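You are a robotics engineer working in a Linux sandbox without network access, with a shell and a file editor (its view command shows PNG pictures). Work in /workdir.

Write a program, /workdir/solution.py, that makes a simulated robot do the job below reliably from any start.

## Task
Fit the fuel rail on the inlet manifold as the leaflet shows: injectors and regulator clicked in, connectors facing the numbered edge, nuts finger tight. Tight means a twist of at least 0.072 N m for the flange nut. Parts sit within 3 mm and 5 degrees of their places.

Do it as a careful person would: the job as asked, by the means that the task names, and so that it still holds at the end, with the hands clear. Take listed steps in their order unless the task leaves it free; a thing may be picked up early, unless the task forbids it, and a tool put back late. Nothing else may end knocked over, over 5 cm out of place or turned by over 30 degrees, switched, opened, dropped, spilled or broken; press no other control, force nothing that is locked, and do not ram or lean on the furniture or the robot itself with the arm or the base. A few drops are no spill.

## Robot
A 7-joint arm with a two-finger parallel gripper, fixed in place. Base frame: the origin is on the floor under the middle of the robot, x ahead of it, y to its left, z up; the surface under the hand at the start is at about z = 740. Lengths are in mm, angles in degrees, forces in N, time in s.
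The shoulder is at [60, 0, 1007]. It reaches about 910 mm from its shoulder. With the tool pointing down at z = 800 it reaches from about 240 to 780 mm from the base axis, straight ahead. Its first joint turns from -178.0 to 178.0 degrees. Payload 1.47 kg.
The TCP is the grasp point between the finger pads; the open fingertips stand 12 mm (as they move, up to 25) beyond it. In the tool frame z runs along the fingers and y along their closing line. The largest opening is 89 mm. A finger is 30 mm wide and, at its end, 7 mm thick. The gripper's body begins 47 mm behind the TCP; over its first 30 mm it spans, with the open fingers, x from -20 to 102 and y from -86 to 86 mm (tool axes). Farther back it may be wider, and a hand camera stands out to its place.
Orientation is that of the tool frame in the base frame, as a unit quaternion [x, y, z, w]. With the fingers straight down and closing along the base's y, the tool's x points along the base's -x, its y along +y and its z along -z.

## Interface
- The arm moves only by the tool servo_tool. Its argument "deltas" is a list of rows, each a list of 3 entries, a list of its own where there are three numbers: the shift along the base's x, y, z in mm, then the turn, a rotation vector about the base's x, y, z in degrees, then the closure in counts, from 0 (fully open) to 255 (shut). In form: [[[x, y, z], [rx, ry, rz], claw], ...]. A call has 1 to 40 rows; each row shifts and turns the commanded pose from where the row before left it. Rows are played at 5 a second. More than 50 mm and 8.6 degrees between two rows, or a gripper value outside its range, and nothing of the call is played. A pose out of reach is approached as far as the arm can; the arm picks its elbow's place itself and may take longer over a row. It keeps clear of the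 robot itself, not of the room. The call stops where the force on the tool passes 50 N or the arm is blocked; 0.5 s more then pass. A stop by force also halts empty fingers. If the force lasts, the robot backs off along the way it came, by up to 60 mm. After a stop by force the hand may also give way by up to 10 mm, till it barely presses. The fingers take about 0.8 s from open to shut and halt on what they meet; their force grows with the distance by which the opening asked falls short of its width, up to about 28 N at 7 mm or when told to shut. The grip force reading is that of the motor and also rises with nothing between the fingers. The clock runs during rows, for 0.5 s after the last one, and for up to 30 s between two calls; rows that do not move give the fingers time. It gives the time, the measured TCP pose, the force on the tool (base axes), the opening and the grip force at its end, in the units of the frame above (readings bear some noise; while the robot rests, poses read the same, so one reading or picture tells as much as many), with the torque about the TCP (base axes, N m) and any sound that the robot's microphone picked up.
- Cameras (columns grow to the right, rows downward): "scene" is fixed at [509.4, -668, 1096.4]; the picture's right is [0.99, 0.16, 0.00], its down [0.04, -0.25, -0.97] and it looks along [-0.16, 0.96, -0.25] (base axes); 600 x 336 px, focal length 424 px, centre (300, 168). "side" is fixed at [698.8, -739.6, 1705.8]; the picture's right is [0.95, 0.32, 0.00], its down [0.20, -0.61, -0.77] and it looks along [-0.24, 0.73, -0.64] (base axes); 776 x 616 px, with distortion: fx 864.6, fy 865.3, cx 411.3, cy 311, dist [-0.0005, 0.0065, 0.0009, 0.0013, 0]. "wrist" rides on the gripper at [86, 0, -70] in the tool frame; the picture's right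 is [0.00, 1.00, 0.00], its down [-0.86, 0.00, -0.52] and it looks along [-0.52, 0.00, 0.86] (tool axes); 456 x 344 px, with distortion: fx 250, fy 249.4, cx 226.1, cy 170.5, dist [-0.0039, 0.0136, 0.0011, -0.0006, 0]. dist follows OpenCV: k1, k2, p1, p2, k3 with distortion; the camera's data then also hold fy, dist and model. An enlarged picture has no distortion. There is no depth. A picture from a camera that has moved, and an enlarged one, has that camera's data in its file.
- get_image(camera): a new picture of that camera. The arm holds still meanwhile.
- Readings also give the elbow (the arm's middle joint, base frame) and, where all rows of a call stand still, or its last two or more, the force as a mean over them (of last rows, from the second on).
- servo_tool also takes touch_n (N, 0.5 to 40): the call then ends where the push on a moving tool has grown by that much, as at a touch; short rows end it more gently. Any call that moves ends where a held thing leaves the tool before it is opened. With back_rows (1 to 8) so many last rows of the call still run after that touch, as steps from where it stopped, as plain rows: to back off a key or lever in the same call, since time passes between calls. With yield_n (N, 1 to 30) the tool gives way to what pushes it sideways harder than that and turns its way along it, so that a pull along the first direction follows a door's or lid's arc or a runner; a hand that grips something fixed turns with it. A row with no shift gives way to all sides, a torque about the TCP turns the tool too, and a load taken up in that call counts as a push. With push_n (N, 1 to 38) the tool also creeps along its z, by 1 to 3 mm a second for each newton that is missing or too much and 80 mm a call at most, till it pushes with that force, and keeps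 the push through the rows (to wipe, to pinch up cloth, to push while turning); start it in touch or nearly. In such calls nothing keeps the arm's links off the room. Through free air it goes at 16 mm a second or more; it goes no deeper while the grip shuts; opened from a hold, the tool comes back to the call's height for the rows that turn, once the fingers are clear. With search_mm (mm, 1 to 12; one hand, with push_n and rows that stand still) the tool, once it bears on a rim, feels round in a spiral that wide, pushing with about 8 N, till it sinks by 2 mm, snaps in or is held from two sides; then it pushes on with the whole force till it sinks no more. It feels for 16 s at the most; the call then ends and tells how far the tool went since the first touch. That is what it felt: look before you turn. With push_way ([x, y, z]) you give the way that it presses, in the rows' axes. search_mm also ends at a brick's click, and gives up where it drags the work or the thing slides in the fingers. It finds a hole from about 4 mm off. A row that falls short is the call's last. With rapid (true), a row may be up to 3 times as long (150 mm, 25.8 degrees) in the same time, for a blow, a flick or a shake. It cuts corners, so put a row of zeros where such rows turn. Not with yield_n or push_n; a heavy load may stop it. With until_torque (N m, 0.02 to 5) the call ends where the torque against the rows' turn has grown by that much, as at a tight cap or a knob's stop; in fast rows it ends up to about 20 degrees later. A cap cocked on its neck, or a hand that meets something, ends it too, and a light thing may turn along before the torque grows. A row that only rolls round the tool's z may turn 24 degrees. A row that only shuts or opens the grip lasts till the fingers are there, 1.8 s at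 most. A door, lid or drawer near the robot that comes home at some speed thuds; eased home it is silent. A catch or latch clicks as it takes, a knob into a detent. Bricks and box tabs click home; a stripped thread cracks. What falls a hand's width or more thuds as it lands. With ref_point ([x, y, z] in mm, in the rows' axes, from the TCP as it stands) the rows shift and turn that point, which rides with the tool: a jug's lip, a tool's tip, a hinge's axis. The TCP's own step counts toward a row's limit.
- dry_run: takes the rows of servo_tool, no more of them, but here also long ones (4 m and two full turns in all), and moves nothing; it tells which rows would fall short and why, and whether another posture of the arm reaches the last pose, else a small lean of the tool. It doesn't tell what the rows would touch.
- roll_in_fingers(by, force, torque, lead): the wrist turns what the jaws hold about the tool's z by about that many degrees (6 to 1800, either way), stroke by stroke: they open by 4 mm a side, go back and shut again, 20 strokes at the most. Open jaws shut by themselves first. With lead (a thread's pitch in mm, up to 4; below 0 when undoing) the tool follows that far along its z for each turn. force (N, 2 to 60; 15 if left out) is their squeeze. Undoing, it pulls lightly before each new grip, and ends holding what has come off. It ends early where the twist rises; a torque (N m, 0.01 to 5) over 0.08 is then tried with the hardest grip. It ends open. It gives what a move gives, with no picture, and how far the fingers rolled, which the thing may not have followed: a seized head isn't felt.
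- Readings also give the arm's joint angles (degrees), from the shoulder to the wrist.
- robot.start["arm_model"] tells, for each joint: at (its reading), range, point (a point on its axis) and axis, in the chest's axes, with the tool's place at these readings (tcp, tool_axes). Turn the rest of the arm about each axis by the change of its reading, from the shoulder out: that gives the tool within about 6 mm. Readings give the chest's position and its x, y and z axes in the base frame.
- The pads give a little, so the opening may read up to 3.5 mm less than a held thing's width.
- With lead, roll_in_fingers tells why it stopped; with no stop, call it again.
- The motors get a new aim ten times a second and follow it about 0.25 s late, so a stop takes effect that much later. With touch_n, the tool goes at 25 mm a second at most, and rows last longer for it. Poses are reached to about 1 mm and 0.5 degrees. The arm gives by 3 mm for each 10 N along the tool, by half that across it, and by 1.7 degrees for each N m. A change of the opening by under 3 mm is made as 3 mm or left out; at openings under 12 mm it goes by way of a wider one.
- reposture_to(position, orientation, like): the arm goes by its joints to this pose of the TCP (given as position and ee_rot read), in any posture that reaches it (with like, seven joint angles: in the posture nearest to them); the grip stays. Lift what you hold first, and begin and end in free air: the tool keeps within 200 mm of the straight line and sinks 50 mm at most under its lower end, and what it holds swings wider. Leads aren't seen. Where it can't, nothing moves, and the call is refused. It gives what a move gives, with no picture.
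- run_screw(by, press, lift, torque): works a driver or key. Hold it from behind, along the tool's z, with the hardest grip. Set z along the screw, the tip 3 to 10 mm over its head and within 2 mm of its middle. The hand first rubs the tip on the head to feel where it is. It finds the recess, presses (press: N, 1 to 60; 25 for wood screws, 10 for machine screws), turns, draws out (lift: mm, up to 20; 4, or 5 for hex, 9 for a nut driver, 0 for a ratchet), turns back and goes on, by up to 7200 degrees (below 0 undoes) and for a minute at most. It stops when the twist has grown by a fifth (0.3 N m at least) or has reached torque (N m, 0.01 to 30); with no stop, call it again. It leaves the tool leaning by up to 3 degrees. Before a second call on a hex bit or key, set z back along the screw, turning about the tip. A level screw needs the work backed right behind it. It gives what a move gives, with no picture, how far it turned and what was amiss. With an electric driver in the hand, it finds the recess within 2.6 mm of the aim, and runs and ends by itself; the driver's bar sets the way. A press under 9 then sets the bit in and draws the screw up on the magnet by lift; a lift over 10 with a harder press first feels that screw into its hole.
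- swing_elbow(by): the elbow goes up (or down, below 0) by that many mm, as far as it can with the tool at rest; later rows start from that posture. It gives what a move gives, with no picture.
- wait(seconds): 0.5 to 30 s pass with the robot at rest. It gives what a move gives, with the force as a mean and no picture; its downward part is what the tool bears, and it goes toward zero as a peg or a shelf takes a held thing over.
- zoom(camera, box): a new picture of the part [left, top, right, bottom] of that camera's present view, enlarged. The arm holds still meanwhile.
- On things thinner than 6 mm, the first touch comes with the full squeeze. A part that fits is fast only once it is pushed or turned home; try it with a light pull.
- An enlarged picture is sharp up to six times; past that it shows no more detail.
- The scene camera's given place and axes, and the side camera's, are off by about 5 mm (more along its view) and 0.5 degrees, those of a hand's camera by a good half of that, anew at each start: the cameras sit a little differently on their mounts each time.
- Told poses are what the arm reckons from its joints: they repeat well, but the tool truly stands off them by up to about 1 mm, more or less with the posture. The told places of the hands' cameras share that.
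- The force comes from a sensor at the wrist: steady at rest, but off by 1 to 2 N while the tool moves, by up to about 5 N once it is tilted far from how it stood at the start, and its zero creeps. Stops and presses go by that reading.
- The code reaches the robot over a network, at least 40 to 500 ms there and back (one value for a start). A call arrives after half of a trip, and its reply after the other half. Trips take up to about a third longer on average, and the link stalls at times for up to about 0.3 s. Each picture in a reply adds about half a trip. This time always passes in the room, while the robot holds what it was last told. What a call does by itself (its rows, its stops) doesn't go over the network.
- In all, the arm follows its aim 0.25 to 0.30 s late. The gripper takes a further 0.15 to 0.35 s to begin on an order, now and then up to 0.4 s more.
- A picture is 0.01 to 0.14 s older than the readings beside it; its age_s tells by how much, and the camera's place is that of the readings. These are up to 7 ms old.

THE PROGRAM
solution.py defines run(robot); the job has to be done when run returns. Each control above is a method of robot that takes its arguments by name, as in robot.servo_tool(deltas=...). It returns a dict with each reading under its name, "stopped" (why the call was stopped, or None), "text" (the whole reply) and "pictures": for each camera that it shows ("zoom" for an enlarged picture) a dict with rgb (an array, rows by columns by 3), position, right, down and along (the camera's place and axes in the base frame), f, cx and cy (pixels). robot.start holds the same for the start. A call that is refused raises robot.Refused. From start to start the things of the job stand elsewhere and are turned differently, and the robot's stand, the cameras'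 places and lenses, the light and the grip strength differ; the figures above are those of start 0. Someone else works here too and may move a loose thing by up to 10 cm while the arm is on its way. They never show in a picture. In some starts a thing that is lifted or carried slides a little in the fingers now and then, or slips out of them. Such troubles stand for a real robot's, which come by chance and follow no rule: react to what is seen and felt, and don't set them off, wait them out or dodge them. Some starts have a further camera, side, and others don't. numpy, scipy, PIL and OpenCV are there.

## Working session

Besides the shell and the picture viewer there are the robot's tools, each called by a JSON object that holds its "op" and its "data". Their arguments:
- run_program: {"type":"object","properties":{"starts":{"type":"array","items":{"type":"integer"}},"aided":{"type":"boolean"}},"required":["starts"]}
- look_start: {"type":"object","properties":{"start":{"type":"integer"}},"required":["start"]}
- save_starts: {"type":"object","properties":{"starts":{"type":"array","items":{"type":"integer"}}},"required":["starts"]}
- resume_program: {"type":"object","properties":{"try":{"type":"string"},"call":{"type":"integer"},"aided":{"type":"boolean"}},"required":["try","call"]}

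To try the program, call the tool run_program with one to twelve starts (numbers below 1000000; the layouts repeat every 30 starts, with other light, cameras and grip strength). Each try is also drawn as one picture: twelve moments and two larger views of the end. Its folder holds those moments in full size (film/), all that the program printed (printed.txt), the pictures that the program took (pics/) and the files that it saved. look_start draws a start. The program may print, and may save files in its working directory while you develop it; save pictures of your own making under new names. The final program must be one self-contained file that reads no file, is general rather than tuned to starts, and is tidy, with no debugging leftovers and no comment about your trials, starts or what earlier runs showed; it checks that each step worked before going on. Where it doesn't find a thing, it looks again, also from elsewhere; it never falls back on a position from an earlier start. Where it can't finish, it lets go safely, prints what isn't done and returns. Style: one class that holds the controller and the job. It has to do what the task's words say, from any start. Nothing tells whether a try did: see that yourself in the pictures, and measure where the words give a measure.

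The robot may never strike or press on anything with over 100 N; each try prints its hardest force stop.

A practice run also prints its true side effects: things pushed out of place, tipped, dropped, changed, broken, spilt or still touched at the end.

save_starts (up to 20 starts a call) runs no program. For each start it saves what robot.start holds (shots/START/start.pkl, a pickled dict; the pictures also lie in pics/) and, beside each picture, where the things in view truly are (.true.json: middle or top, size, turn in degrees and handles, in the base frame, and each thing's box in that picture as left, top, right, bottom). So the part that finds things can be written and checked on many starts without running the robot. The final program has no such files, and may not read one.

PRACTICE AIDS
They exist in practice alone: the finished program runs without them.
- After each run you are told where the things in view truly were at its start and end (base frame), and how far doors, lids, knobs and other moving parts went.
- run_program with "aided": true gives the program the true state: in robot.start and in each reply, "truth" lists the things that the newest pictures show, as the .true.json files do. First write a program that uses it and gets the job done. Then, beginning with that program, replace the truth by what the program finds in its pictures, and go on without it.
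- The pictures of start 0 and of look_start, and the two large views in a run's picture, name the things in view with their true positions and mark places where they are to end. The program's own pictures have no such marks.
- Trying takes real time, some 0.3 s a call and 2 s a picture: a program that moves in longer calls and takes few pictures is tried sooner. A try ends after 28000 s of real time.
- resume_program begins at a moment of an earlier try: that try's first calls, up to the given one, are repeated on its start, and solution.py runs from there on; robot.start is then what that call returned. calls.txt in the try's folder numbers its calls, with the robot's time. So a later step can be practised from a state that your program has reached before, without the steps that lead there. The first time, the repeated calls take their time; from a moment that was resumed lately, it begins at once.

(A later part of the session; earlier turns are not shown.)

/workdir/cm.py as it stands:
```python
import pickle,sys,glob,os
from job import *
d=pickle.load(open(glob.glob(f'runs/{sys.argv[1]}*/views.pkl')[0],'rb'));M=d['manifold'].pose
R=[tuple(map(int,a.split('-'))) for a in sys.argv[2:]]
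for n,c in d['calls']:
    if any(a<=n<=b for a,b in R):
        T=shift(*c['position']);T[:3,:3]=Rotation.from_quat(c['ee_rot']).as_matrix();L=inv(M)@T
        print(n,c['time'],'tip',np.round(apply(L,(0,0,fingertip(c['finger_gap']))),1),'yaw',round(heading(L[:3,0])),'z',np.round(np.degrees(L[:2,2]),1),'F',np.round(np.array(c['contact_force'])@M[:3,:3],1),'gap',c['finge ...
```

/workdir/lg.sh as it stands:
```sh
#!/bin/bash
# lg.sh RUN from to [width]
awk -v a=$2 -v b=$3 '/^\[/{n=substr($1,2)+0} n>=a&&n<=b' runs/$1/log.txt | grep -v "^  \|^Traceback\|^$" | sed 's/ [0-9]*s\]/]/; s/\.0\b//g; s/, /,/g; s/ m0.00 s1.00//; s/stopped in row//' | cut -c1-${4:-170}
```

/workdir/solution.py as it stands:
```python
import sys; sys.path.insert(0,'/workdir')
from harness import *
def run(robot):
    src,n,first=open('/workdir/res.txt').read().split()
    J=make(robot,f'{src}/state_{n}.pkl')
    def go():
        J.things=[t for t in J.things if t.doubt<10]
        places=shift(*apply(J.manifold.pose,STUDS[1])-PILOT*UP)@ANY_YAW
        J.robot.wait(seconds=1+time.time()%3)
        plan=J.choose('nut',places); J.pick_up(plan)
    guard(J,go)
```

```bash
cd /workdir; for r in 061 062; do ./lg.sh ${r}_start169 0 910 170; python3 cm.py $r 487-490; done
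```

```text
[485] examine True nut@[605.9,405,745] ax[0,0,1] yaw0 T[0.1,1,0] y-69 t0
[491] draw_out ([615.8,414.9,745],[42.4,64,-13.5,44.6,12.8,72.8,167.6])
[498] examine True nut@[608.2,408.9,746.6] ax[0.74,0.67,0] yaw42 T[-0.2,1.1,0.4] y-49 t90
[506] draw_out ([619.1,419.7,746.6],[40.7,66.3,-10.7,38.9,10.6,75.9,168.7])
[512] examine True nut@[614.3,416.5,746.6] ax[0.74,0.67,0] yaw42 T[-0.3,0.5,-0.6] y-46 t90
[512] choose cost 65.7 aside True
[519] take nut gap 15.2 w 13.8 cost 31.8 z [0,-0,-1] err [0.5,-0.1,0.5]
[525] put_down [0.1,0.1,-2.2]
487 1278.3 tip [ 91.9 155.2  50.1] yaw -90 z [-0.  -6.1] F [0.1 0.  0. ] gap 0.0 J347 [-14, 33, 169]    
488 1285.0 tip [ 91.8 155.1   9.9] yaw -90 z [-0.  -6.1] F [-0.2  0.1  0.5] gap 0.0 J347 [-13, 37, 168]   stopped in row 30: the force on  
489 1287.8 tip [ 91.9 155.4   9.8] yaw -90 z [ 0.1 -6. ] F [-0.3 -0.   3.7] gap 0.0 J347 [-14, 38, 168]    
490 1292.7 tip [ 91.5 174.3   4.2] yaw -90 z [-0.2 -0.4] F [0.1 0.1 0.1] gap 0.0 J347 [-13, 46, 167]    
[485] examine True nut@[606,405.1,745] ax[0,0,1] yaw0 T[0,0.9,0] y-69 t0
[491] draw_out ([615.9,415,745],[42.6,64.2,-13.8,44.3,12.6,72.9,167.9])
[498] examine True nut@[607.1,409.8,746.6] ax[0.74,0.67,0] yaw42 T[-0.1,0.2,-0.6] y-51 t90
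[506] draw_out ([617.7,420.4,746.6],[42.3,65.1,-13.5,41.6,12.8,74.3,168.1])
[512] examine True nut@[617.8,421.2,745] ax[0,-0,-1] yaw0 T[0.2,0.8,0] y-17 t180
[512] choose cost 83.1 aside True
[519] take nut gap 14.8 w 16.4 cost 147.1 z [0,-0,-1] err [-0.4,-0.1,0.5]
[525] put_down [-0.2,0.4,-0.3]
487 1280.3 tip [ 92.2 155.1  49.4] yaw -90 z [-0.2 -6. ] F [-0.1  0.3 -0.2] gap 0.0 J347 [-13, 34, 169]    
488 1287.0 tip [ 92.  155.9   9.9] yaw -90 z [ 0.2 -6.3] F [0.1 0.1 0.5] gap 0.0 J347 [-13, 35, 169]   stopped in row 30: the force on  
489 1289.7 tip [ 91.9 156.    9.8] yaw -90 z [ 0.2 -6.1] F [-0.   0.1  4. ] gap 0.0 J347 [-14, 36, 169]    
490 1294.7 tip [ 92.4 175.    3.8] yaw -90 z [ 0.3 -0.4] F [ 0.1  0.  -0.2] gap 0.0 J347 [-13, 46, 168]    
```

```bash
cd /workdir && sed -n '/def draw_out/,/def choose/p' job.py && python3 -m pyflakes job.py 2>/dev/null; cp job.py solution.py && cp job.py job_v10.py
```

```text
    def draw_out(self, part):
        """Drags a part that is too hemmed in for a grip toward more room, with the shut fingertips on its top."""
        others, tip = self.others(part), shift(z=fingertip(0))
        top = shift(*middle(part)[:2], apply(part.pose, CORNERS[part.kind])[:, 2].max())
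        yaw, lean, across = np.array(list(product(range(0, 360, 30), range(-8, 9), range(-19, 20)))).T
        starts = top @ downward(heading(self.manifold.pose[:3, 0]) + yaw, lean) @ shift(across) @ inv(tip)
        room = np.min([self.clearance(shift(z=rise) @ starts, 0, others) for rise in (0, 20, 42)], axis=0)
        costs = abs(lean) / 2 + abs(across) / 4 + 60 * ramp(abs(across), 9, 19) + 6 * ramp(room, 5, 0)
        costs += np.where(room > -0.3, self.solve(shift(z=42) @ starts, STRAIGHTEST - 9)[1], np.inf)
        start = starts[costs.argmin()]
        level = shift(*apply(start @ tip, (0, 0, 0))) @ downward(heading(start[:3, 0]))
        ends = level @ shift([20, -20, 12, -12, 0, 0], [0, 0, 0, 0, 15, -15]) @ inv(tip)
        gains = self.room(ends[:, :3, 3] + 45 * UP, 25, others) - self.rate(ends, 0, others) / 2
        if not np.isfinite(costs.min() - gains.max()):
            return
        self.spread(0)
        self.travel(shift(z=42) @ start)
        self.follow([shift(z=-4) @ start], step=1.5, touch_n=2)
        self.play(STILL * 10, push_n=4, push_way=[0, 0, -1], yield_n=1.5)
        if abs(self.tool[2, 3] - start[2, 3]) > 4:
            raise RuntimeError(f'the fingertips did not come onto the {part.kind}')
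        end = ends[gains.argmax()]
        drag = (end - start)[:3, 3] * [1, 1, 0]
        self.play([(drag / 20, spin(start, end) / 20)] * 20 + STILL, push_n=4, push_way=[0, 0, -1])
        self.rise(42)
        part.pose, part.doubt = shift(*0.8 * drag) @ part.pose, 1

    def choose(self, kind, places):
```

{"op": "run_program", "data": {"starts": [174,175,176,177,178,179,180,181,182,183,184,185]}}

```text
start 174: the program ran to its end; ended at 1704 s after 540 calls; force stops 0; side effects: none; picture: runs/063_start174/film.png
truly, at the start (base frame, mm): fuel rail middle [388.0, 409.0, 762.0], turned -90.0 degrees; rail spacer middle [329.0, 260.0, 750.0], turned 95.0 degrees; rail spacer middle [515.0, -74.0, 750.0], turned 149.0 degrees; fuel injector middle [624.0, 624.0, 750.0], turned -110.0 degrees; fuel injector middle [464.0, 371.0, 750.0], turned 25.0 degrees; fuel injector middle [467.0, 495.0, 750.0], turned -176.0 degrees; fuel injector middle [449.0, 569.0, 750.0], turned 146.0 degrees; pressure regulator middle [374.0, 15.0, 761.0], turned -4.0 degrees; flange nut middle [705.0, 5.0, 745.0], turned 84.0 degrees; flange nut middle [481.0, -17.0, 745.0], turned -33.0 degrees
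truly, at the end (base frame, mm): fuel rail middle [536.0, 364.0, 850.0], turned -90.0 degrees; rail spacer middle [554.0, 254.0, 843.0], turned 95.0 degrees; rail spacer middle [553.0, 446.0, 843.0], turned -155.0 degrees; fuel injector middle [513.0, 206.0, 806.0], turned -89.0 degrees; fuel injector middle [513.0, 494.0, 806.0], turned -92.0 degrees; fuel injector middle [513.0, 302.0, 806.0], turned -90.0 degrees; fuel injector middle [513.0, 398.0, 806.0], turned -89.0 degrees; pressure regulator middle [521.0, 182.0, 892.0], turned 125.0 degrees; flange nut middle [553.0, 446.0, 864.0], turned 102.0 degrees; flange nut middle [553.0, 254.0, 864.0], turned -15.0 degrees; regulator block middle [600.0, 20.0, 751.0], turned -90.0 degrees
All parts are fitted.

start 175: the program ran to its end; ended at 1503 s after 520 calls; force stops 0; side effects: none; picture: runs/063_start175/film.png
truly, at the start (base frame, mm): fuel rail middle [318.0, -78.0, 762.0], turned -87.0 degrees; rail spacer middle [412.0, -560.0, 750.0], turned 81.0 degrees; rail spacer middle [392.0, -381.0, 750.0], turned -122.0 degrees; fuel injector middle [451.0, 193.0, 750.0], turned -107.0 degrees; fuel injector middle [569.0, 64.0, 750.0], turned 84.0 degrees; fuel injector middle [592.0, 120.0, 750.0], turned -54.0 degrees; fuel injector middle [510.0, 240.0, 750.0], turned 142.0 degrees; pressure regulator middle [644.0, -420.0, 761.0], turned -87.0 degrees; flange nut middle [364.0, -489.0, 745.0], turned 60.0 degrees; flange nut middle [522.0, -641.0, 745.0], turned -41.0 degrees; injector block middle [462.0, 118.0, 751.0], turned -82.0 degrees
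truly, at the end (base frame, mm): fuel rail middle [487.0, -186.0, 850.0], turned -90.0 degrees; rail spacer middle [502.0, -104.0, 843.0], turned 141.0 degrees; rail spacer middle [502.0, -296.0, 843.0], turned -155.0 degrees; fuel injector middle [463.0, -344.0, 806.0], turned -90.0 degrees; fuel injector middle [463.0, -248.0, 806.0], turned -88.0 degrees; fuel injector middle [463.0, -152.0, 806.0], turned -89.0 degrees; fuel injector middle [463.0, -56.0, 806.0], turned -90.0 degrees; pressure regulator middle [472.0, -368.0, 892.0], turned 43.0 degrees; flange nut middle [503.0, -104.0, 864.0], turned 101.0 degrees; flange nut middle [503.0, -296.0, 864.0], turned 99.0 degrees; regulator block middle [550.0, -530.0, 751.0], turned -90.0 degrees
All parts are fitted.

start 176: the program ran to its end; ended at 1506 s after 521 calls; force stops 0; side effects: none; picture: runs/063_start176/film.png
truly, at the start (base frame, mm): fuel rail middle [372.0, 251.0, 762.0], turned -45.0 degrees; rail spacer middle [550.0, 193.0, 750.0], turned 146.0 degrees; rail spacer middle [626.0, 99.0, 750.0], turned -67.0 degrees; fuel injector middle [147.0, 590.0, 750.0], turned -18.0 degrees; fuel injector middle [294.0, 443.0, 752.0], turned -174.0 degrees; fuel injector middle [184.0, 338.0, 750.0], turned -137.0 degrees; fuel injector middle [221.0, 712.0, 750.0], turned -123.0 degrees; pressure regulator middle [579.0, -21.0, 761.0], turned -168.0 degrees; flange nut middle [420.0, 276.0, 745.0], turned 65.0 degrees; flange nut middle [744.0, -35.0, 745.0], turned 129.0 degrees; injector block middle [247.0, 619.0, 751.0], turned -28.0 degrees
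truly, at the end (base frame, mm): fuel rail middle [476.0, 354.0, 850.0], turned -45.0 degrees; rail spacer middle [564.0, 288.0, 843.0], turned -64.0 degrees; rail spacer middle [429.0, 424.0, 843.0], turned -36.0 degrees; fuel injector middle [571.0, 226.0, 806.0], turned -46.0 degrees; fuel injector middle [435.0, 361.0, 806.0], turned -45.0 degrees; fuel injector middle [367.0, 429.0, 806.0], turned -46.0 degrees; fuel injector middle [503.0, 294.0, 806.0], turned -45.0 degrees; pressure regulator middle [594.0, 215.0, 892.0], turned 131.0 degrees; flange nut middle [565.0, 288.0, 864.0], turned 177.0 degrees; flange nut middle [429.0, 424.0, 864.0], turned 158.0 degrees; regulator block middle [764.0, 156.0, 751.0], turned -45.0 degrees
All parts are fitted.

start 177: the program ran to its end; ended at 1441 s after 505 calls; force stops 0; side effects: none; picture: runs/063_start177/film.png
truly, at the start (base frame, mm): fuel rail middle [310.0, -86.0, 762.0], turned -84.0 degrees; rail spacer middle [412.0, -185.0, 750.0], turned 37.0 degrees; rail spacer middle [408.0, -258.0, 750.0], turned 59.0 degrees; fuel injector middle [346.0, 278.0, 750.0], turned -19.0 degrees; fuel injector middle [347.0, 40.0, 750.0], turned -105.0 degrees; fuel injector middle [410.0, 159.0, 751.0], turned 113.0 degrees; fuel injector middle [306.0, 340.0, 750.0], turned 125.0 degrees; pressure regulator middle [452.0, -336.0, 761.0], turned -61.0 degrees; flange nut middle [535.0, -476.0, 745.0], turned -52.0 degrees; flange nut middle [358.0, -522.0, 745.0], turned -129.0 degrees
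truly, at the end (base frame, mm): fuel rail middle [487.0, -36.0, 850.0], turned -90.0 degrees; rail spacer middle [502.0, -146.0, 843.0], turned 38.0 degrees; rail spacer middle [502.0, 46.0, 843.0], turned 68.0 degrees; fuel injector middle [463.0, -2.0, 806.0], turned -90.0 degrees; fuel injector middle [463.0, -194.0, 806.0], turned -89.0 degrees; fuel injector middle [463.0, -98.0, 806.0], turned -90.0 degrees; fuel injector middle [463.0, 94.0, 806.0], turned -90.0 degrees; pressure regulator middle [472.0, -218.0, 892.0], turned -126.0 degrees; flange nut middle [503.0, -146.0, 864.0], turned -46.0 degrees; flange nut middle [503.0, 46.0, 864.0], turned -99.0 degrees; regulator block middle [550.0, -380.0, 751.0], turned -90.0 degrees
All parts are fitted.

start 178: the program ran to its end; ended at 2091 s after 673 calls; force stops 0; side effects: none; picture: runs/063_start178/film.png
truly, at the start (base frame, mm): fuel rail middle [259.0, 254.0, 762.0], turned -39.0 degrees; rail spacer middle [806.0, 61.0, 750.0], turned 45.0 degrees; rail spacer middle [676.0, 374.0, 750.0], turned 106.0 degrees; fuel injector middle [60.0, 665.0, 750.0], turned 156.0 degrees; fuel injector middle [200.0, 766.0, 750.0], turned -162.0 degrees; fuel injector middle [91.0, 593.0, 750.0], turned -84.0 degrees; fuel injector middle [214.0, 446.0, 751.0], turned -160.0 degrees; pressure regulator middle [536.0, 29.0, 761.0], turned -13.0 degrees; flange nut middle [585.0, -22.0, 745.0], turned -173.0 degrees; flange nut middle [619.0, 42.0, 745.0], turned 128.0 degrees
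truly, at the end (base frame, mm): fuel rail middle [405.0, 354.0, 850.0], turned -45.0 degrees; rail spacer middle [359.0, 423.0, 843.0], turned -21.0 degrees; rail spacer middle [495.0, 287.0, 843.0], turned -135.0 degrees; fuel injector middle [432.0, 293.0, 806.0], turned -45.0 degrees; fuel injector middle [500.0, 226.0, 806.0], turned -45.0 degrees; fuel injector middle [364.0, 361.0, 806.0], turned -45.0 degrees; fuel injector middle [296.0, 429.0, 806.0], turned -45.0 degrees; pressure regulator middle [523.0, 214.0, 892.0], turned 130.0 degrees; flange nut middle [359.0, 423.0, 864.0], turned -127.0 degrees; flange nut middle [494.0, 288.0, 864.0], turned -168.0 degrees; regulator block middle [693.0, 155.0, 751.0], turned -45.0 degrees; fuel rail leaflet middle [534.0, 589.0, 873.0], turned -46.0 degrees
Trying again: the injector slipped.
Trying again: the spacer slipped.
Trying again: the nut slipped.
All parts are fitted.

start 179: the program ran to its end; ended at 2937 s after 943 calls; force stops 0; side effects: none; picture: runs/063_start179/film.png
truly, at the start (base frame, mm): fuel rail middle [440.0, 75.0, 762.0], turned -46.0 degrees; rail spacer middle [509.0, 156.0, 750.0], turned -94.0 degrees; rail spacer middle [660.0, -137.0, 750.0], turned -54.0 degrees; fuel injector middle [111.0, 549.0, 750.0], turned -157.0 degrees; fuel injector middle [402.0, 213.0, 750.0], turned 33.0 degrees; fuel injector middle [289.0, 561.0, 750.0], turned 149.0 degrees; fuel injector middle [190.0, 368.0, 750.0], turned -15.0 degrees; pressure regulator middle [791.0, 1.0, 761.0], turned 41.0 degrees; flange nut middle [392.0, 285.0, 745.0], turned 162.0 degrees; flange nut middle [617.0, -94.0, 745.0], turned -172.0 degrees; injector block middle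 [219.0, 488.0, 751.0], turned -45.0 degrees; fuel rail leaflet middle [679.0, 384.0, 873.0], turned -43.0 degrees
truly, at the end (base frame, mm): fuel rail middle [475.0, 283.0, 850.0], turned -45.0 degrees; rail spacer middle [565.0, 217.0, 843.0], turned 56.0 degrees; rail spacer middle [429.0, 352.0, 843.0], turned 6.0 degrees; fuel injector middle [503.0, 223.0, 806.0], turned -45.0 degrees; fuel injector middle [367.0, 358.0, 806.0], turned -44.0 degrees; fuel injector middle [571.0, 155.0, 806.0], turned -44.0 degrees; fuel injector middle [435.0, 291.0, 806.0], turned -44.0 degrees; pressure regulator middle [593.0, 144.0, 892.0], turned -4.0 degrees; flange nut middle [565.0, 217.0, 864.0], turned -85.0 degrees; flange nut middle [429.0, 353.0, 864.0], turned -123.0 degrees; fuel rail leaflet middle [679.0, 384.0, 873.0], turned -43.0 degrees; regulator block middle [764.0, 85.0, 751.0], turned -45.0 degrees
Trying again: the fingers missed the injector.
Trying again: the fingers met something beside the part.
Trying again: the fingers met something beside the part.
Trying again: the fingers met something beside the part.
Trying again: the fingers met something beside the part.
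Trying again: no place to look from.
Trying again: no nut can be taken.
Trying again: no place to look from.
All parts are fitted.

start 180: the program ran to its end; ended at 1863 s after 610 calls; force stops 0; side effects: none; picture: runs/063_start180/film.png
truly, at the start (base frame, mm): fuel rail middle [358.0, 240.0, 762.0], turned -44.0 degrees; rail spacer middle [602.0, -80.0, 750.0], turned 108.0 degrees; rail spacer middle [595.0, 184.0, 750.0], turned 80.0 degrees; fuel injector middle [135.0, 405.0, 750.0], turned 24.0 degrees; fuel injector middle [214.0, 390.0, 750.0], turned 38.0 degrees; fuel injector middle [249.0, 525.0, 751.0], turned 129.0 degrees; fuel injector middle [106.0, 658.0, 750.0], turned -137.0 degrees; pressure regulator middle [499.0, 1.0, 761.0], turned 43.0 degrees; flange nut middle [205.0, 299.0, 745.0], turned -171.0 degrees; flange nut middle [526.0, 84.0, 745.0], turned -58.0 degrees; fuel rail leaflet middle [585.0, 484.0, 873.0], turned -42.0 degrees
truly, at the end (base frame, mm): fuel rail middle [405.0, 354.0, 850.0], turned -45.0 degrees; rail spacer middle [359.0, 423.0, 843.0], turned 167.0 degrees; rail spacer middle [494.0, 287.0, 843.0], turned 170.0 degrees; fuel injector middle [296.0, 429.0, 806.0], turned -44.0 degrees; fuel injector middle [432.0, 294.0, 806.0], turned -45.0 degrees; fuel injector middle [500.0, 226.0, 806.0], turned -44.0 degrees; fuel injector middle [364.0, 361.0, 806.0], turned -44.0 degrees; pressure regulator middle [522.0, 214.0, 892.0], turned 137.0 degrees; flange nut middle [494.0, 288.0, 864.0], turned -74.0 degrees; flange nut middle [359.0, 424.0, 864.0], turned -64.0 degrees; regulator block middle [693.0, 156.0, 751.0], turned -45.0 degrees; fuel rail leaflet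 middle [585.0, 484.0, 873.0], turned -42.0 degrees
Trying again: the injector slipped.
Trying again: the nut slipped.
All parts are fitted.

start 181: the program ran to its end; ended at 5132 s after 1419 calls; force stops 0; side effects: none; picture: runs/063_start181/film.png
truly, at the start (base frame, mm): fuel rail middle [293.0, 283.0, 762.0], turned -41.0 degrees; rail spacer middle [485.0, 94.0, 750.0], turned -135.0 degrees; fuel injector middle [45.0, 542.0, 750.0], turned -74.0 degrees; fuel injector middle [325.0, 334.0, 751.0], turned -92.0 degrees; fuel injector middle [316.0, 578.0, 757.0], turned 108.0 degrees; fuel injector middle [206.0, 240.0, 750.0], turned -113.0 degrees; pressure regulator middle [615.0, -67.0, 761.0], turned 55.0 degrees; flange nut middle [622.0, 32.0, 745.0], turned -56.0 degrees; flange nut middle [754.0, 13.0, 745.0], turned -99.0 degrees; regulator block middle [693.0, 155.0, 751.0], turned -45.0 degrees
truly, at the end (base frame, mm): fuel rail middle [293.0, 282.0, 762.0], turned -41.0 degrees; rail spacer middle [555.0, 355.0, 850.0], turned 96.0 degrees; rail spacer middle [358.0, 424.0, 843.0], turned -106.0 degrees; fuel injector middle [432.0, 293.0, 806.0], turned -44.0 degrees; fuel injector middle [364.0, 361.0, 806.0], turned -45.0 degrees; fuel injector middle [500.0, 226.0, 806.0], turned -45.0 degrees; fuel injector middle [296.0, 429.0, 806.0], turned -46.0 degrees; pressure regulator middle [615.0, -67.0, 761.0], turned 55.0 degrees; flange nut middle [622.0, 32.0, 745.0], turned -56.0 degrees; flange nut middle [754.0, 13.0, 745.0], turned -99.0 degrees; fuel rail leaflet middle [674.0, 523.0, 873.0], turned -44.0 degrees
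Trying again: the fingers missed the injector.
Trying again: the injector did not go into its place.
Trying again: the injector slipped.
Trying again: the injector slipped.
Trying again: the injector slipped.
Trying again: the injector did not go into its place.
Trying again: the spacer slipped.
Trying again: no spacer can be taken.
Trying again: no spacer can be taken.
Trying again: the nut is not where it was seen.
Trying again: the nut is not where it was seen.
Trying again: no spacer can be taken.
Trying again: no spacer can be taken.
Trying again: no place to look from.
Trying again: no spacer can be taken.
Trying again: no spacer can be taken.
Trying again: the nut is not where it was seen.
Trying again: no spacer can be taken.
Not fitted: spacer 2, rail, nut 1, nut 2, regulator.

start 182: the program ran to its end; ended at 2015 s after 590 calls; force stops 0; side effects: none; picture: runs/063_start182/film.png
truly, at the start (base frame, mm): fuel rail middle [394.0, 300.0, 762.0], turned 139.0 degrees; rail spacer middle [771.0, 265.0, 750.0], turned -14.0 degrees; rail spacer middle [853.0, 111.0, 750.0], turned -97.0 degrees; fuel injector middle [303.0, 721.0, 750.0], turned -140.0 degrees; fuel injector middle [375.0, 562.0, 750.0], turned -87.0 degrees; fuel injector middle [232.0, 286.0, 750.0], turned -98.0 degrees; fuel injector middle [168.0, 628.0, 750.0], turned -3.0 degrees; pressure regulator middle [661.0, 108.0, 761.0], turned -29.0 degrees; flange nut middle [709.0, -62.0, 745.0], turned 43.0 degrees; flange nut middle [371.0, 175.0, 745.0], turned 137.0 degrees
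truly, at the end (base frame, mm): fuel rail middle [475.0, 354.0, 850.0], turned -45.0 degrees; rail spacer middle [428.0, 423.0, 843.0], turned 110.0 degrees; rail spacer middle [565.0, 287.0, 843.0], turned -7.0 degrees; fuel injector middle [503.0, 293.0, 806.0], turned -45.0 degrees; fuel injector middle [367.0, 429.0, 806.0], turned -46.0 degrees; fuel injector middle [571.0, 226.0, 806.0], turned -45.0 degrees; fuel injector middle [435.0, 361.0, 806.0], turned -45.0 degrees; pressure regulator middle [594.0, 215.0, 892.0], turned -82.0 degrees; flange nut middle [429.0, 423.0, 864.0], turned 50.0 degrees; flange nut middle [565.0, 288.0, 864.0], turned 100.0 degrees; regulator block middle [764.0, 155.0, 751.0], turned -45.0 degrees
Trying again: the injector is not where it was seen.
All parts are fitted.

start 183: the program ran to its end; ended at 2076 s after 635 calls; force stops 0; side effects: none; picture: runs/063_start183/film.png
truly, at the start (base frame, mm): fuel rail middle [398.0, 122.0, 762.0], turned 100.0 degrees; rail spacer middle [531.0, -239.0, 750.0], turned -145.0 degrees; rail spacer middle [765.0, -118.0, 750.0], turned -178.0 degrees; fuel injector middle [604.0, 446.0, 750.0], turned 104.0 degrees; fuel injector middle [358.0, 483.0, 750.0], turned 67.0 degrees; fuel injector middle [398.0, 588.0, 750.0], turned 169.0 degrees; fuel injector middle [629.0, 493.0, 750.0], turned 118.0 degrees; pressure regulator middle [371.0, -151.0, 761.0], turned -47.0 degrees; flange nut middle [307.0, 41.0, 745.0], turned 21.0 degrees; flange nut middle [377.0, -215.0, 745.0], turned 62.0 degrees; injector block middle [494.0, 449.0, 751.0], turned -84.0 degrees
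truly, at the end (base frame, mm): fuel rail middle [536.0, 164.0, 850.0], turned -90.0 degrees; rail spacer middle [553.0, 246.0, 843.0], turned -133.0 degrees; rail spacer middle [553.0, 54.0, 843.0], turned -118.0 degrees; fuel injector middle [513.0, 102.0, 806.0], turned -87.0 degrees; fuel injector middle [513.0, 294.0, 806.0], turned -90.0 degrees; fuel injector middle [513.0, 6.0, 806.0], turned -89.0 degrees; fuel injector middle [513.0, 198.0, 806.0], turned -90.0 degrees; pressure regulator middle [521.0, -18.0, 892.0], turned 108.0 degrees; flange nut middle [553.0, 54.0, 864.0], turned -38.0 degrees; flange nut middle [553.0, 246.0, 864.0], turned 53.0 degrees; fuel rail leaflet middle [781.0, 152.0, 873.0], turned -90.0 degrees; regulator block middle [600.0, -180.0, 751.0], turned -90.0 degrees
Trying again: the rail slipped.
All parts are fitted.

start 184: the program ran to its end; ended at 1899 s after 591 calls; force stops 0; side effects: none; picture: runs/063_start184/film.png
truly, at the start (base frame, mm): fuel rail middle [441.0, 68.0, 762.0], turned -98.0 degrees; rail spacer middle [631.0, -160.0, 750.0], turned -164.0 degrees; rail spacer middle [479.0, -187.0, 750.0], turned -11.0 degrees; fuel injector middle [421.0, 468.0, 750.0], turned -122.0 degrees; fuel injector middle [378.0, 293.0, 750.0], turned -137.0 degrees; fuel injector middle [557.0, 511.0, 750.0], turned 130.0 degrees; fuel injector middle [641.0, 404.0, 750.0], turned 47.0 degrees; pressure regulator middle [334.0, -94.0, 761.0], turned -29.0 degrees; flange nut middle [577.0, -399.0, 745.0], turned 117.0 degrees; flange nut middle [781.0, -197.0, 745.0], turned 153.0 degrees; injector block middle [475.0, 389.0, 751.0], turned -87.0 degrees
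truly, at the end (base frame, mm): fuel rail middle [536.0, 64.0, 850.0], turned -90.0 degrees; rail spacer middle [552.0, -46.0, 843.0], turned -134.0 degrees; rail spacer middle [552.0, 146.0, 843.0], turned 141.0 degrees; fuel injector middle [513.0, 98.0, 806.0], turned -89.0 degrees; fuel injector middle [513.0, 194.0, 806.0], turned -90.0 degrees; fuel injector middle [513.0, -94.0, 806.0], turned -88.0 degrees; fuel injector middle [513.0, 2.0, 806.0], turned -89.0 degrees; pressure regulator middle [521.0, -118.0, 892.0], turned 97.0 degrees; flange nut middle [553.0, 146.0, 864.0], turned 148.0 degrees; flange nut middle [553.0, -46.0, 864.0], turned 176.0 degrees; regulator block middle [600.0, -280.0, 751.0], turned -90.0 degrees
Trying again: the nut slipped.
All parts are fitted.

start 185: the program ran to its end; ended at 1617 s after 555 calls; force stops 0; side effects: none; picture: runs/063_start185/film.png
truly, at the start (base frame, mm): fuel rail middle [369.0, 215.0, 762.0], turned 65.0 degrees; rail spacer middle [411.0, -204.0, 750.0], turned -88.0 degrees; rail spacer middle [474.0, -132.0, 750.0], turned 84.0 degrees; fuel injector middle [338.0, 527.0, 750.0], turned 174.0 degrees; fuel injector middle [313.0, 535.0, 750.0], turned -23.0 degrees; fuel injector middle [624.0, 555.0, 750.0], turned -60.0 degrees; fuel injector middle [294.0, 478.0, 750.0], turned 111.0 degrees; pressure regulator middle [645.0, -91.0, 761.0], turned 85.0 degrees; flange nut middle [684.0, -19.0, 745.0], turned -160.0 degrees; flange nut middle [760.0, -6.0, 745.0], turned 33.0 degrees
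truly, at the end (base frame, mm): fuel rail middle [537.0, 164.0, 850.0], turned -90.0 degrees; rail spacer middle [552.0, 54.0, 843.0], turned -68.0 degrees; rail spacer middle [553.0, 247.0, 843.0], turned 117.0 degrees; fuel injector middle [513.0, 6.0, 806.0], turned -89.0 degrees; fuel injector middle [513.0, 102.0, 806.0], turned -89.0 degrees; fuel injector middle [513.0, 294.0, 806.0], turned -89.0 degrees; fuel injector middle [513.0, 198.0, 806.0], turned -90.0 degrees; pressure regulator middle [521.0, -18.0, 892.0], turned 91.0 degrees; flange nut middle [553.0, 54.0, 864.0], turned -151.0 degrees; flange nut middle [553.0, 246.0, 864.0], turned 24.0 degrees; regulator block middle [600.0, -180.0, 751.0], turned -90.0 degrees
All parts are fitted.
```

```bash
cd /workdir; for d in runs/063_start*; do echo $d $(stat -c %w $d | cut -c12-19) $(stat -c %y $d/film.png | cut -c12-19) pics $(ls $d/pics/*.png | wc -l); done; for d in runs/046_start16[2-9]; do echo $d $(stat -c %w $d | cut -c12-19) $(stat -c %y $d/film.png | cut -c12-19) pics $(ls $d/pics/*.png | wc -l); done; uptime; ps aux --sort=-%cpu | head -5 | cut -c1-150; df -h /workdir | tail -1
```

```text
runs/063_start174 18:50:34 00:00:00 pics 101
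runs/063_start175 18:50:02 00:00:00 pics 100
runs/063_start176 18:50:33 00:00:00 pics 100
runs/063_start177 18:50:18 00:00:00 pics 97
runs/063_start178 18:50:01 00:00:00 pics 146
runs/063_start179 18:50:02 00:00:00 pics 232
runs/063_start180 18:50:34 00:00:00 pics 126
runs/063_start181 18:50:31 00:00:00 pics 420
runs/063_start182 18:50:01 00:00:00 pics 115
runs/063_start183 18:50:17 00:00:00 pics 121
runs/063_start184 18:50:17 00:00:00 pics 119
runs/063_start185 18:50:15 00:00:00 pics 103
runs/046_start162 14:46:08 00:00:00 pics 106
runs/046_start163 14:46:06 00:00:00 pics 137
runs/046_start164 14:46:41 00:00:00 pics 126
runs/046_start165 14:46:08 00:00:00 pics 98
runs/046_start166 14:45:33 00:00:00 pics 127
runs/046_start167 14:45:32 00:00:00 pics 113
runs/046_start168 14:46:41 00:00:00 pics 127
runs/046_start169 14:46:40 00:00:00 pics 125
 20:22:29 up 20:49,  0 users,  load average: 0.25, 0.67, 0.89
USER       PID %CPU %MEM    VSZ   RSS TTY      STAT START   TIME COMMAND
agent    16047  5.9  0.0   5808  3124 ?        S    20:22   0:00 bash /dev/fd/3
root      3633  0.6  0.0      0     0 ?        I    01:45   7:26 [kdamond.0]
root         1  0.6  0.3  67280 14764 ?        S<Ll Dec25   7:29 /process_api --firecracker-init --addr 0.0.0.0:2024 --max-ws-buffer-size 32768 --bloc
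/dev/vda        252G   16G   67G  19% /
```

View /workdir/runs/063_start181/film.png

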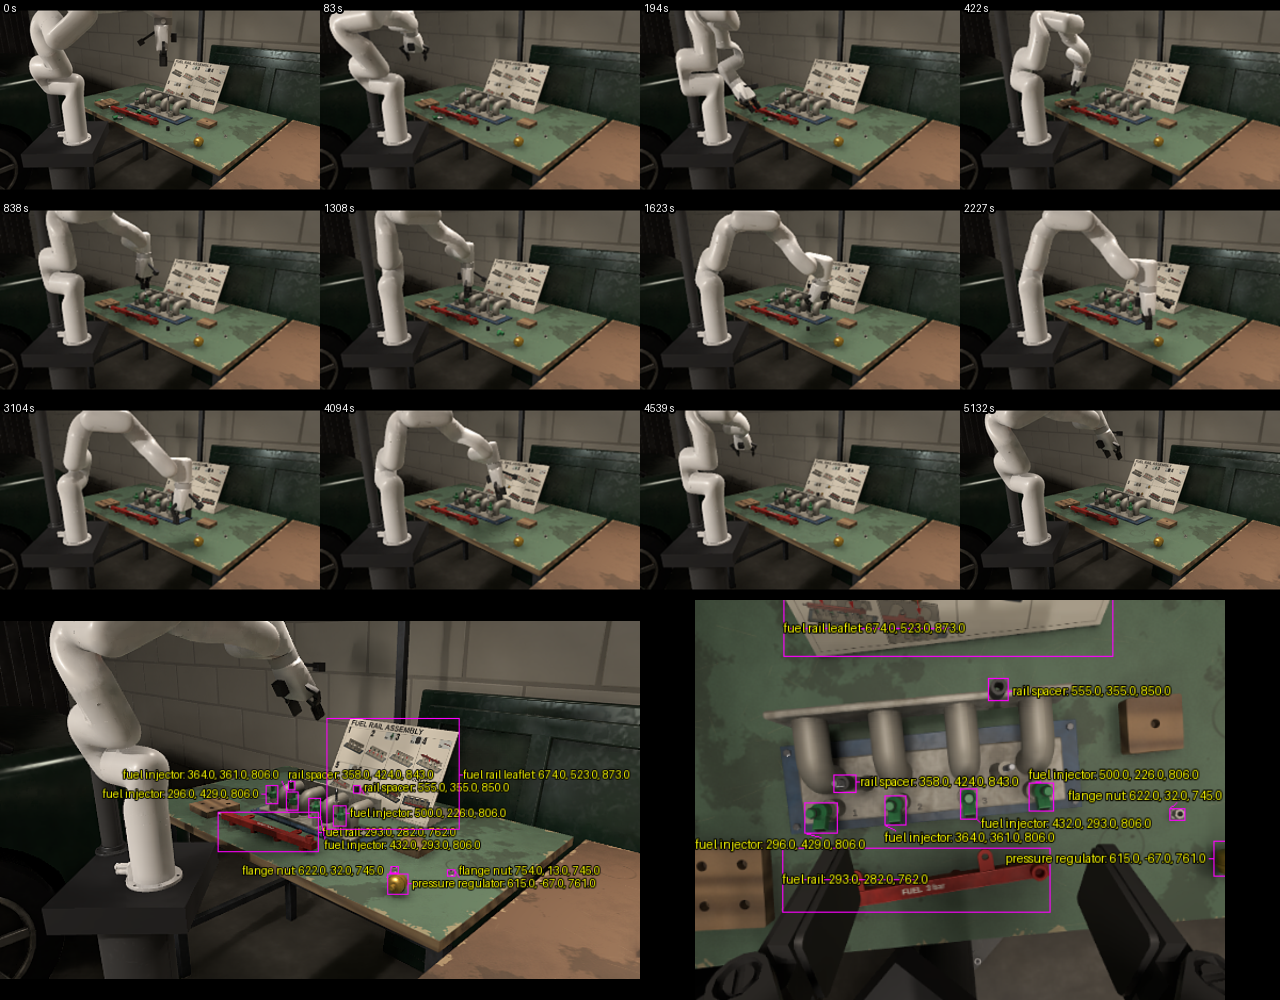

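```bash
cd /workdir && for d in runs/063_start* runs/046_start16[2-9]; do echo $d $(find $d -type f -printf '%B@\n' | sort -n | tail -1 | cut -d. -f1 | xargs -I{} date -d @{} +%T) ; done; ls runs/063_start179 runs/063_start179/pics | head -14; python3 - <<'EOF'
import re
L=open('/workdir/runs/063_start179/calls.txt').read().splitlines()
print(len(L), L[:3])
EOF
grep -n "29\b\|^29" plans_new.txt | head; grep -n "^29" plans_old.txt | head; grep -l "" runs/*start149/printed.txt runs/*start179/printed.txt runs/*start89/printed.txt runs/*start29/printed.txt 2>/dev/null
```

```text
runs/063_start174 23:59:59
runs/063_start175 23:59:59
runs/063_start176 23:59:59
runs/063_start177 23:59:59
runs/063_start178 23:59:59
runs/063_start179 23:59:59
runs/063_start180 23:59:59
runs/063_start181 23:59:59
runs/063_start182 23:59:59
runs/063_start183 23:59:59
runs/063_start184 23:59:59
runs/063_start185 23:59:59
runs/046_start162 23:59:59
runs/046_start163 23:59:59
runs/046_start164 23:59:59
runs/046_start165 23:59:59
runs/046_start166 23:59:59
runs/046_start167 23:59:59
runs/046_start168 23:59:59
runs/046_start169 23:59:59
runs/063_start179:
calls.txt
film
film.png
pics
printed.txt
solution.py

runs/063_start179/pics:
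000_scene.json
000_scene.png
000_side.json
000_side.png
000_wrist.json
943 ['1 3.4 s reposture_to', '2 4.9 s servo_tool', '3 5.3 s zoom']
14:13 inj r729 A61(w12 t15)>14(w37 t42); inj r701 A57(w67 t9)>18(w37 t42) 4s; inj r641 A56(w37 t9)>11(w37 t50) 4s; inj r463 A71(w12 t19)>16(w37 t42); spa r804 A52(w19 t22)>5(w19 t0) 8s; spa r580 3(w19 t0); rai r358 8(w22 t0); nut r502 10(w14 t0); nut r438 12(w14 t0); reg r443 A51(w42 t4)>6(w42 t50) 3s
27:26 inj r367 14(w37 t42); inj r502 18(w37 t42); inj r599 A56(w37 t2)>13(w37 t50) 5s; inj r739 A56(w37 t15)>19(w37 t42) 3s; spa r575 4(w19 t0); spa r529 22(w19 t0); rai r386 7(w22 t0); nut r686 8(w14 t0); nut r455 11(w14 t0); nut r596 A58(w14 t30)>10(w14 t0) 8s; reg r521 22(w42 t44)
30:29 inj r556 23(w37 t30); inj r389 A51(w37 t30)>20(w37 t42) 4s; inj r395 14(w37 t42); inj r606 A58(w37 t1)>12(w37 t50) 4s; spa r618 3(w19 t0); spa r474 17(w19 t0); rai r373 7(w22 t0); nut r566 9(w14 t0); nut r435 A64(w14 t4)>8(w14 t0) 3s; reg r732 A61(w42 t15)>8(w42 t50) 5s
30:29 inj r556 23(w37 t30); inj r389 A51(w37 t30)>20(w37 t42) 4s; inj r395 14(w37 t42); inj r606 A58(w37 t1)>12(w37 t50) 4s; spa r618 3(w19 t0); spa r474 17(w19 t0); rai r373 7(w22 t0); nut r566 9(w14 t0); nut r435 A63(w14 t0)>8(w14 t0); reg r732 A60(w42 t27)>15(w42 t42) 5s
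runs/063_start179/printed.txt
runs/027_start89/printed.txt
runs/030_start89/printed.txt
runs/044_start89/printed.txt
```

View /workdir/runs/063_start179/film.png

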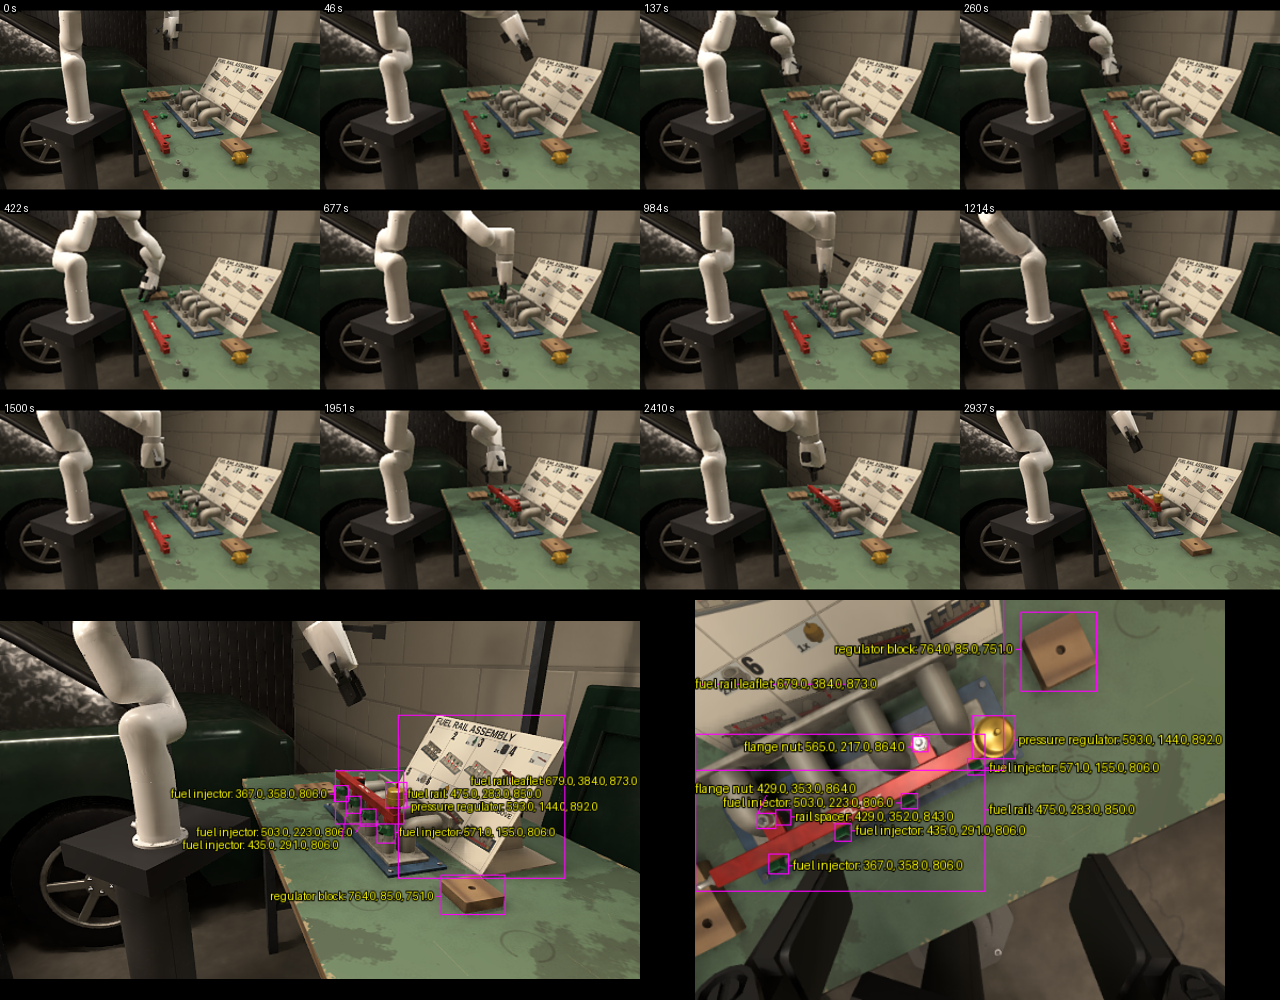

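```bash
cd /workdir && grep -h ">> fit_rail\|take nut\|choose cost.*True" runs/030_start89/log.txt runs/027_start89/log.txt | cut -c1-130 | head -20; python3 - <<'EOF'
L=[l.split() for l in open('/workdir/runs/063_start179/calls.txt')]
# print the calls between 1100 s and 1500 s compactly
print(' '.join(f"{l[0]}:{float(l[1]):.0f}{l[3][0]}" for l in L if 1120<float(l[1])<1330))
EOF
```

```text
[308 703s] >> fit_rail
[319 722s] take nut gap 14.8 w 13.8 cost 29.0 z [0.0, 0.0, -1.0] err [-0.0, -0.3, 0.5]
[368 817s] take nut gap 14.4 w 13.8 cost 6.7 z [0.0, 0.0, -1.0] err [-0.4, 0.5, -0.1]
[411 1049s] take nut gap 12.8 w 13.8 cost 7.5 z [0.0, 0.0, -1.0] err [0.2, 0.5, -0.2]
[303 723s] >> fit_rail
[350 809s] take nut gap 13.2 w 13.8 cost 7.5 z [0.0, 0.0, -1.0] err [0.2, 0.0, 0.6]
384:1122s 385:1126s 386:1126z 387:1129s 388:1129z 389:1132s 390:1132z 391:1134s 392:1135z 393:1136s 394:1139s 395:1140z 396:1142s 397:1142z 398:1153s 399:1161s 400:1165s 401:1168s 402:1169s 403:1173s 404:1175s 405:1178s 406:1180s 407:1189s 408:1190s 409:1191z 410:1194s 411:1195z 412:1198s 413:1198z 414:1201s 415:1201z 416:1205s 417:1207r 418:1207z 419:1210s 420:1211z 421:1214s 422:1215z 423:1218s 424:1218z 425:1237s 426:1241s 427:1241z 428:1244s 429:1244z 430:1247s 431:1247z 432:1250s 433:1250z 434:1251s 435:1254s 436:1255z 437:1257s 438:1257z 439:1268s 440:1272s 441:1274s 442:1276s 443:1278s 444:1280s 445:1282s 446:1285s 447:1287s 448:1291s 449:1291z 450:1295s 451:1296z 452:1298s 453:1300r 454:1300z 455:1303s 456:1304z 457:1308s 458:1309r 459:1310z 460:1312s 461:1313z 462:1316s 463:1317z 464:1320s 465:1321z
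```

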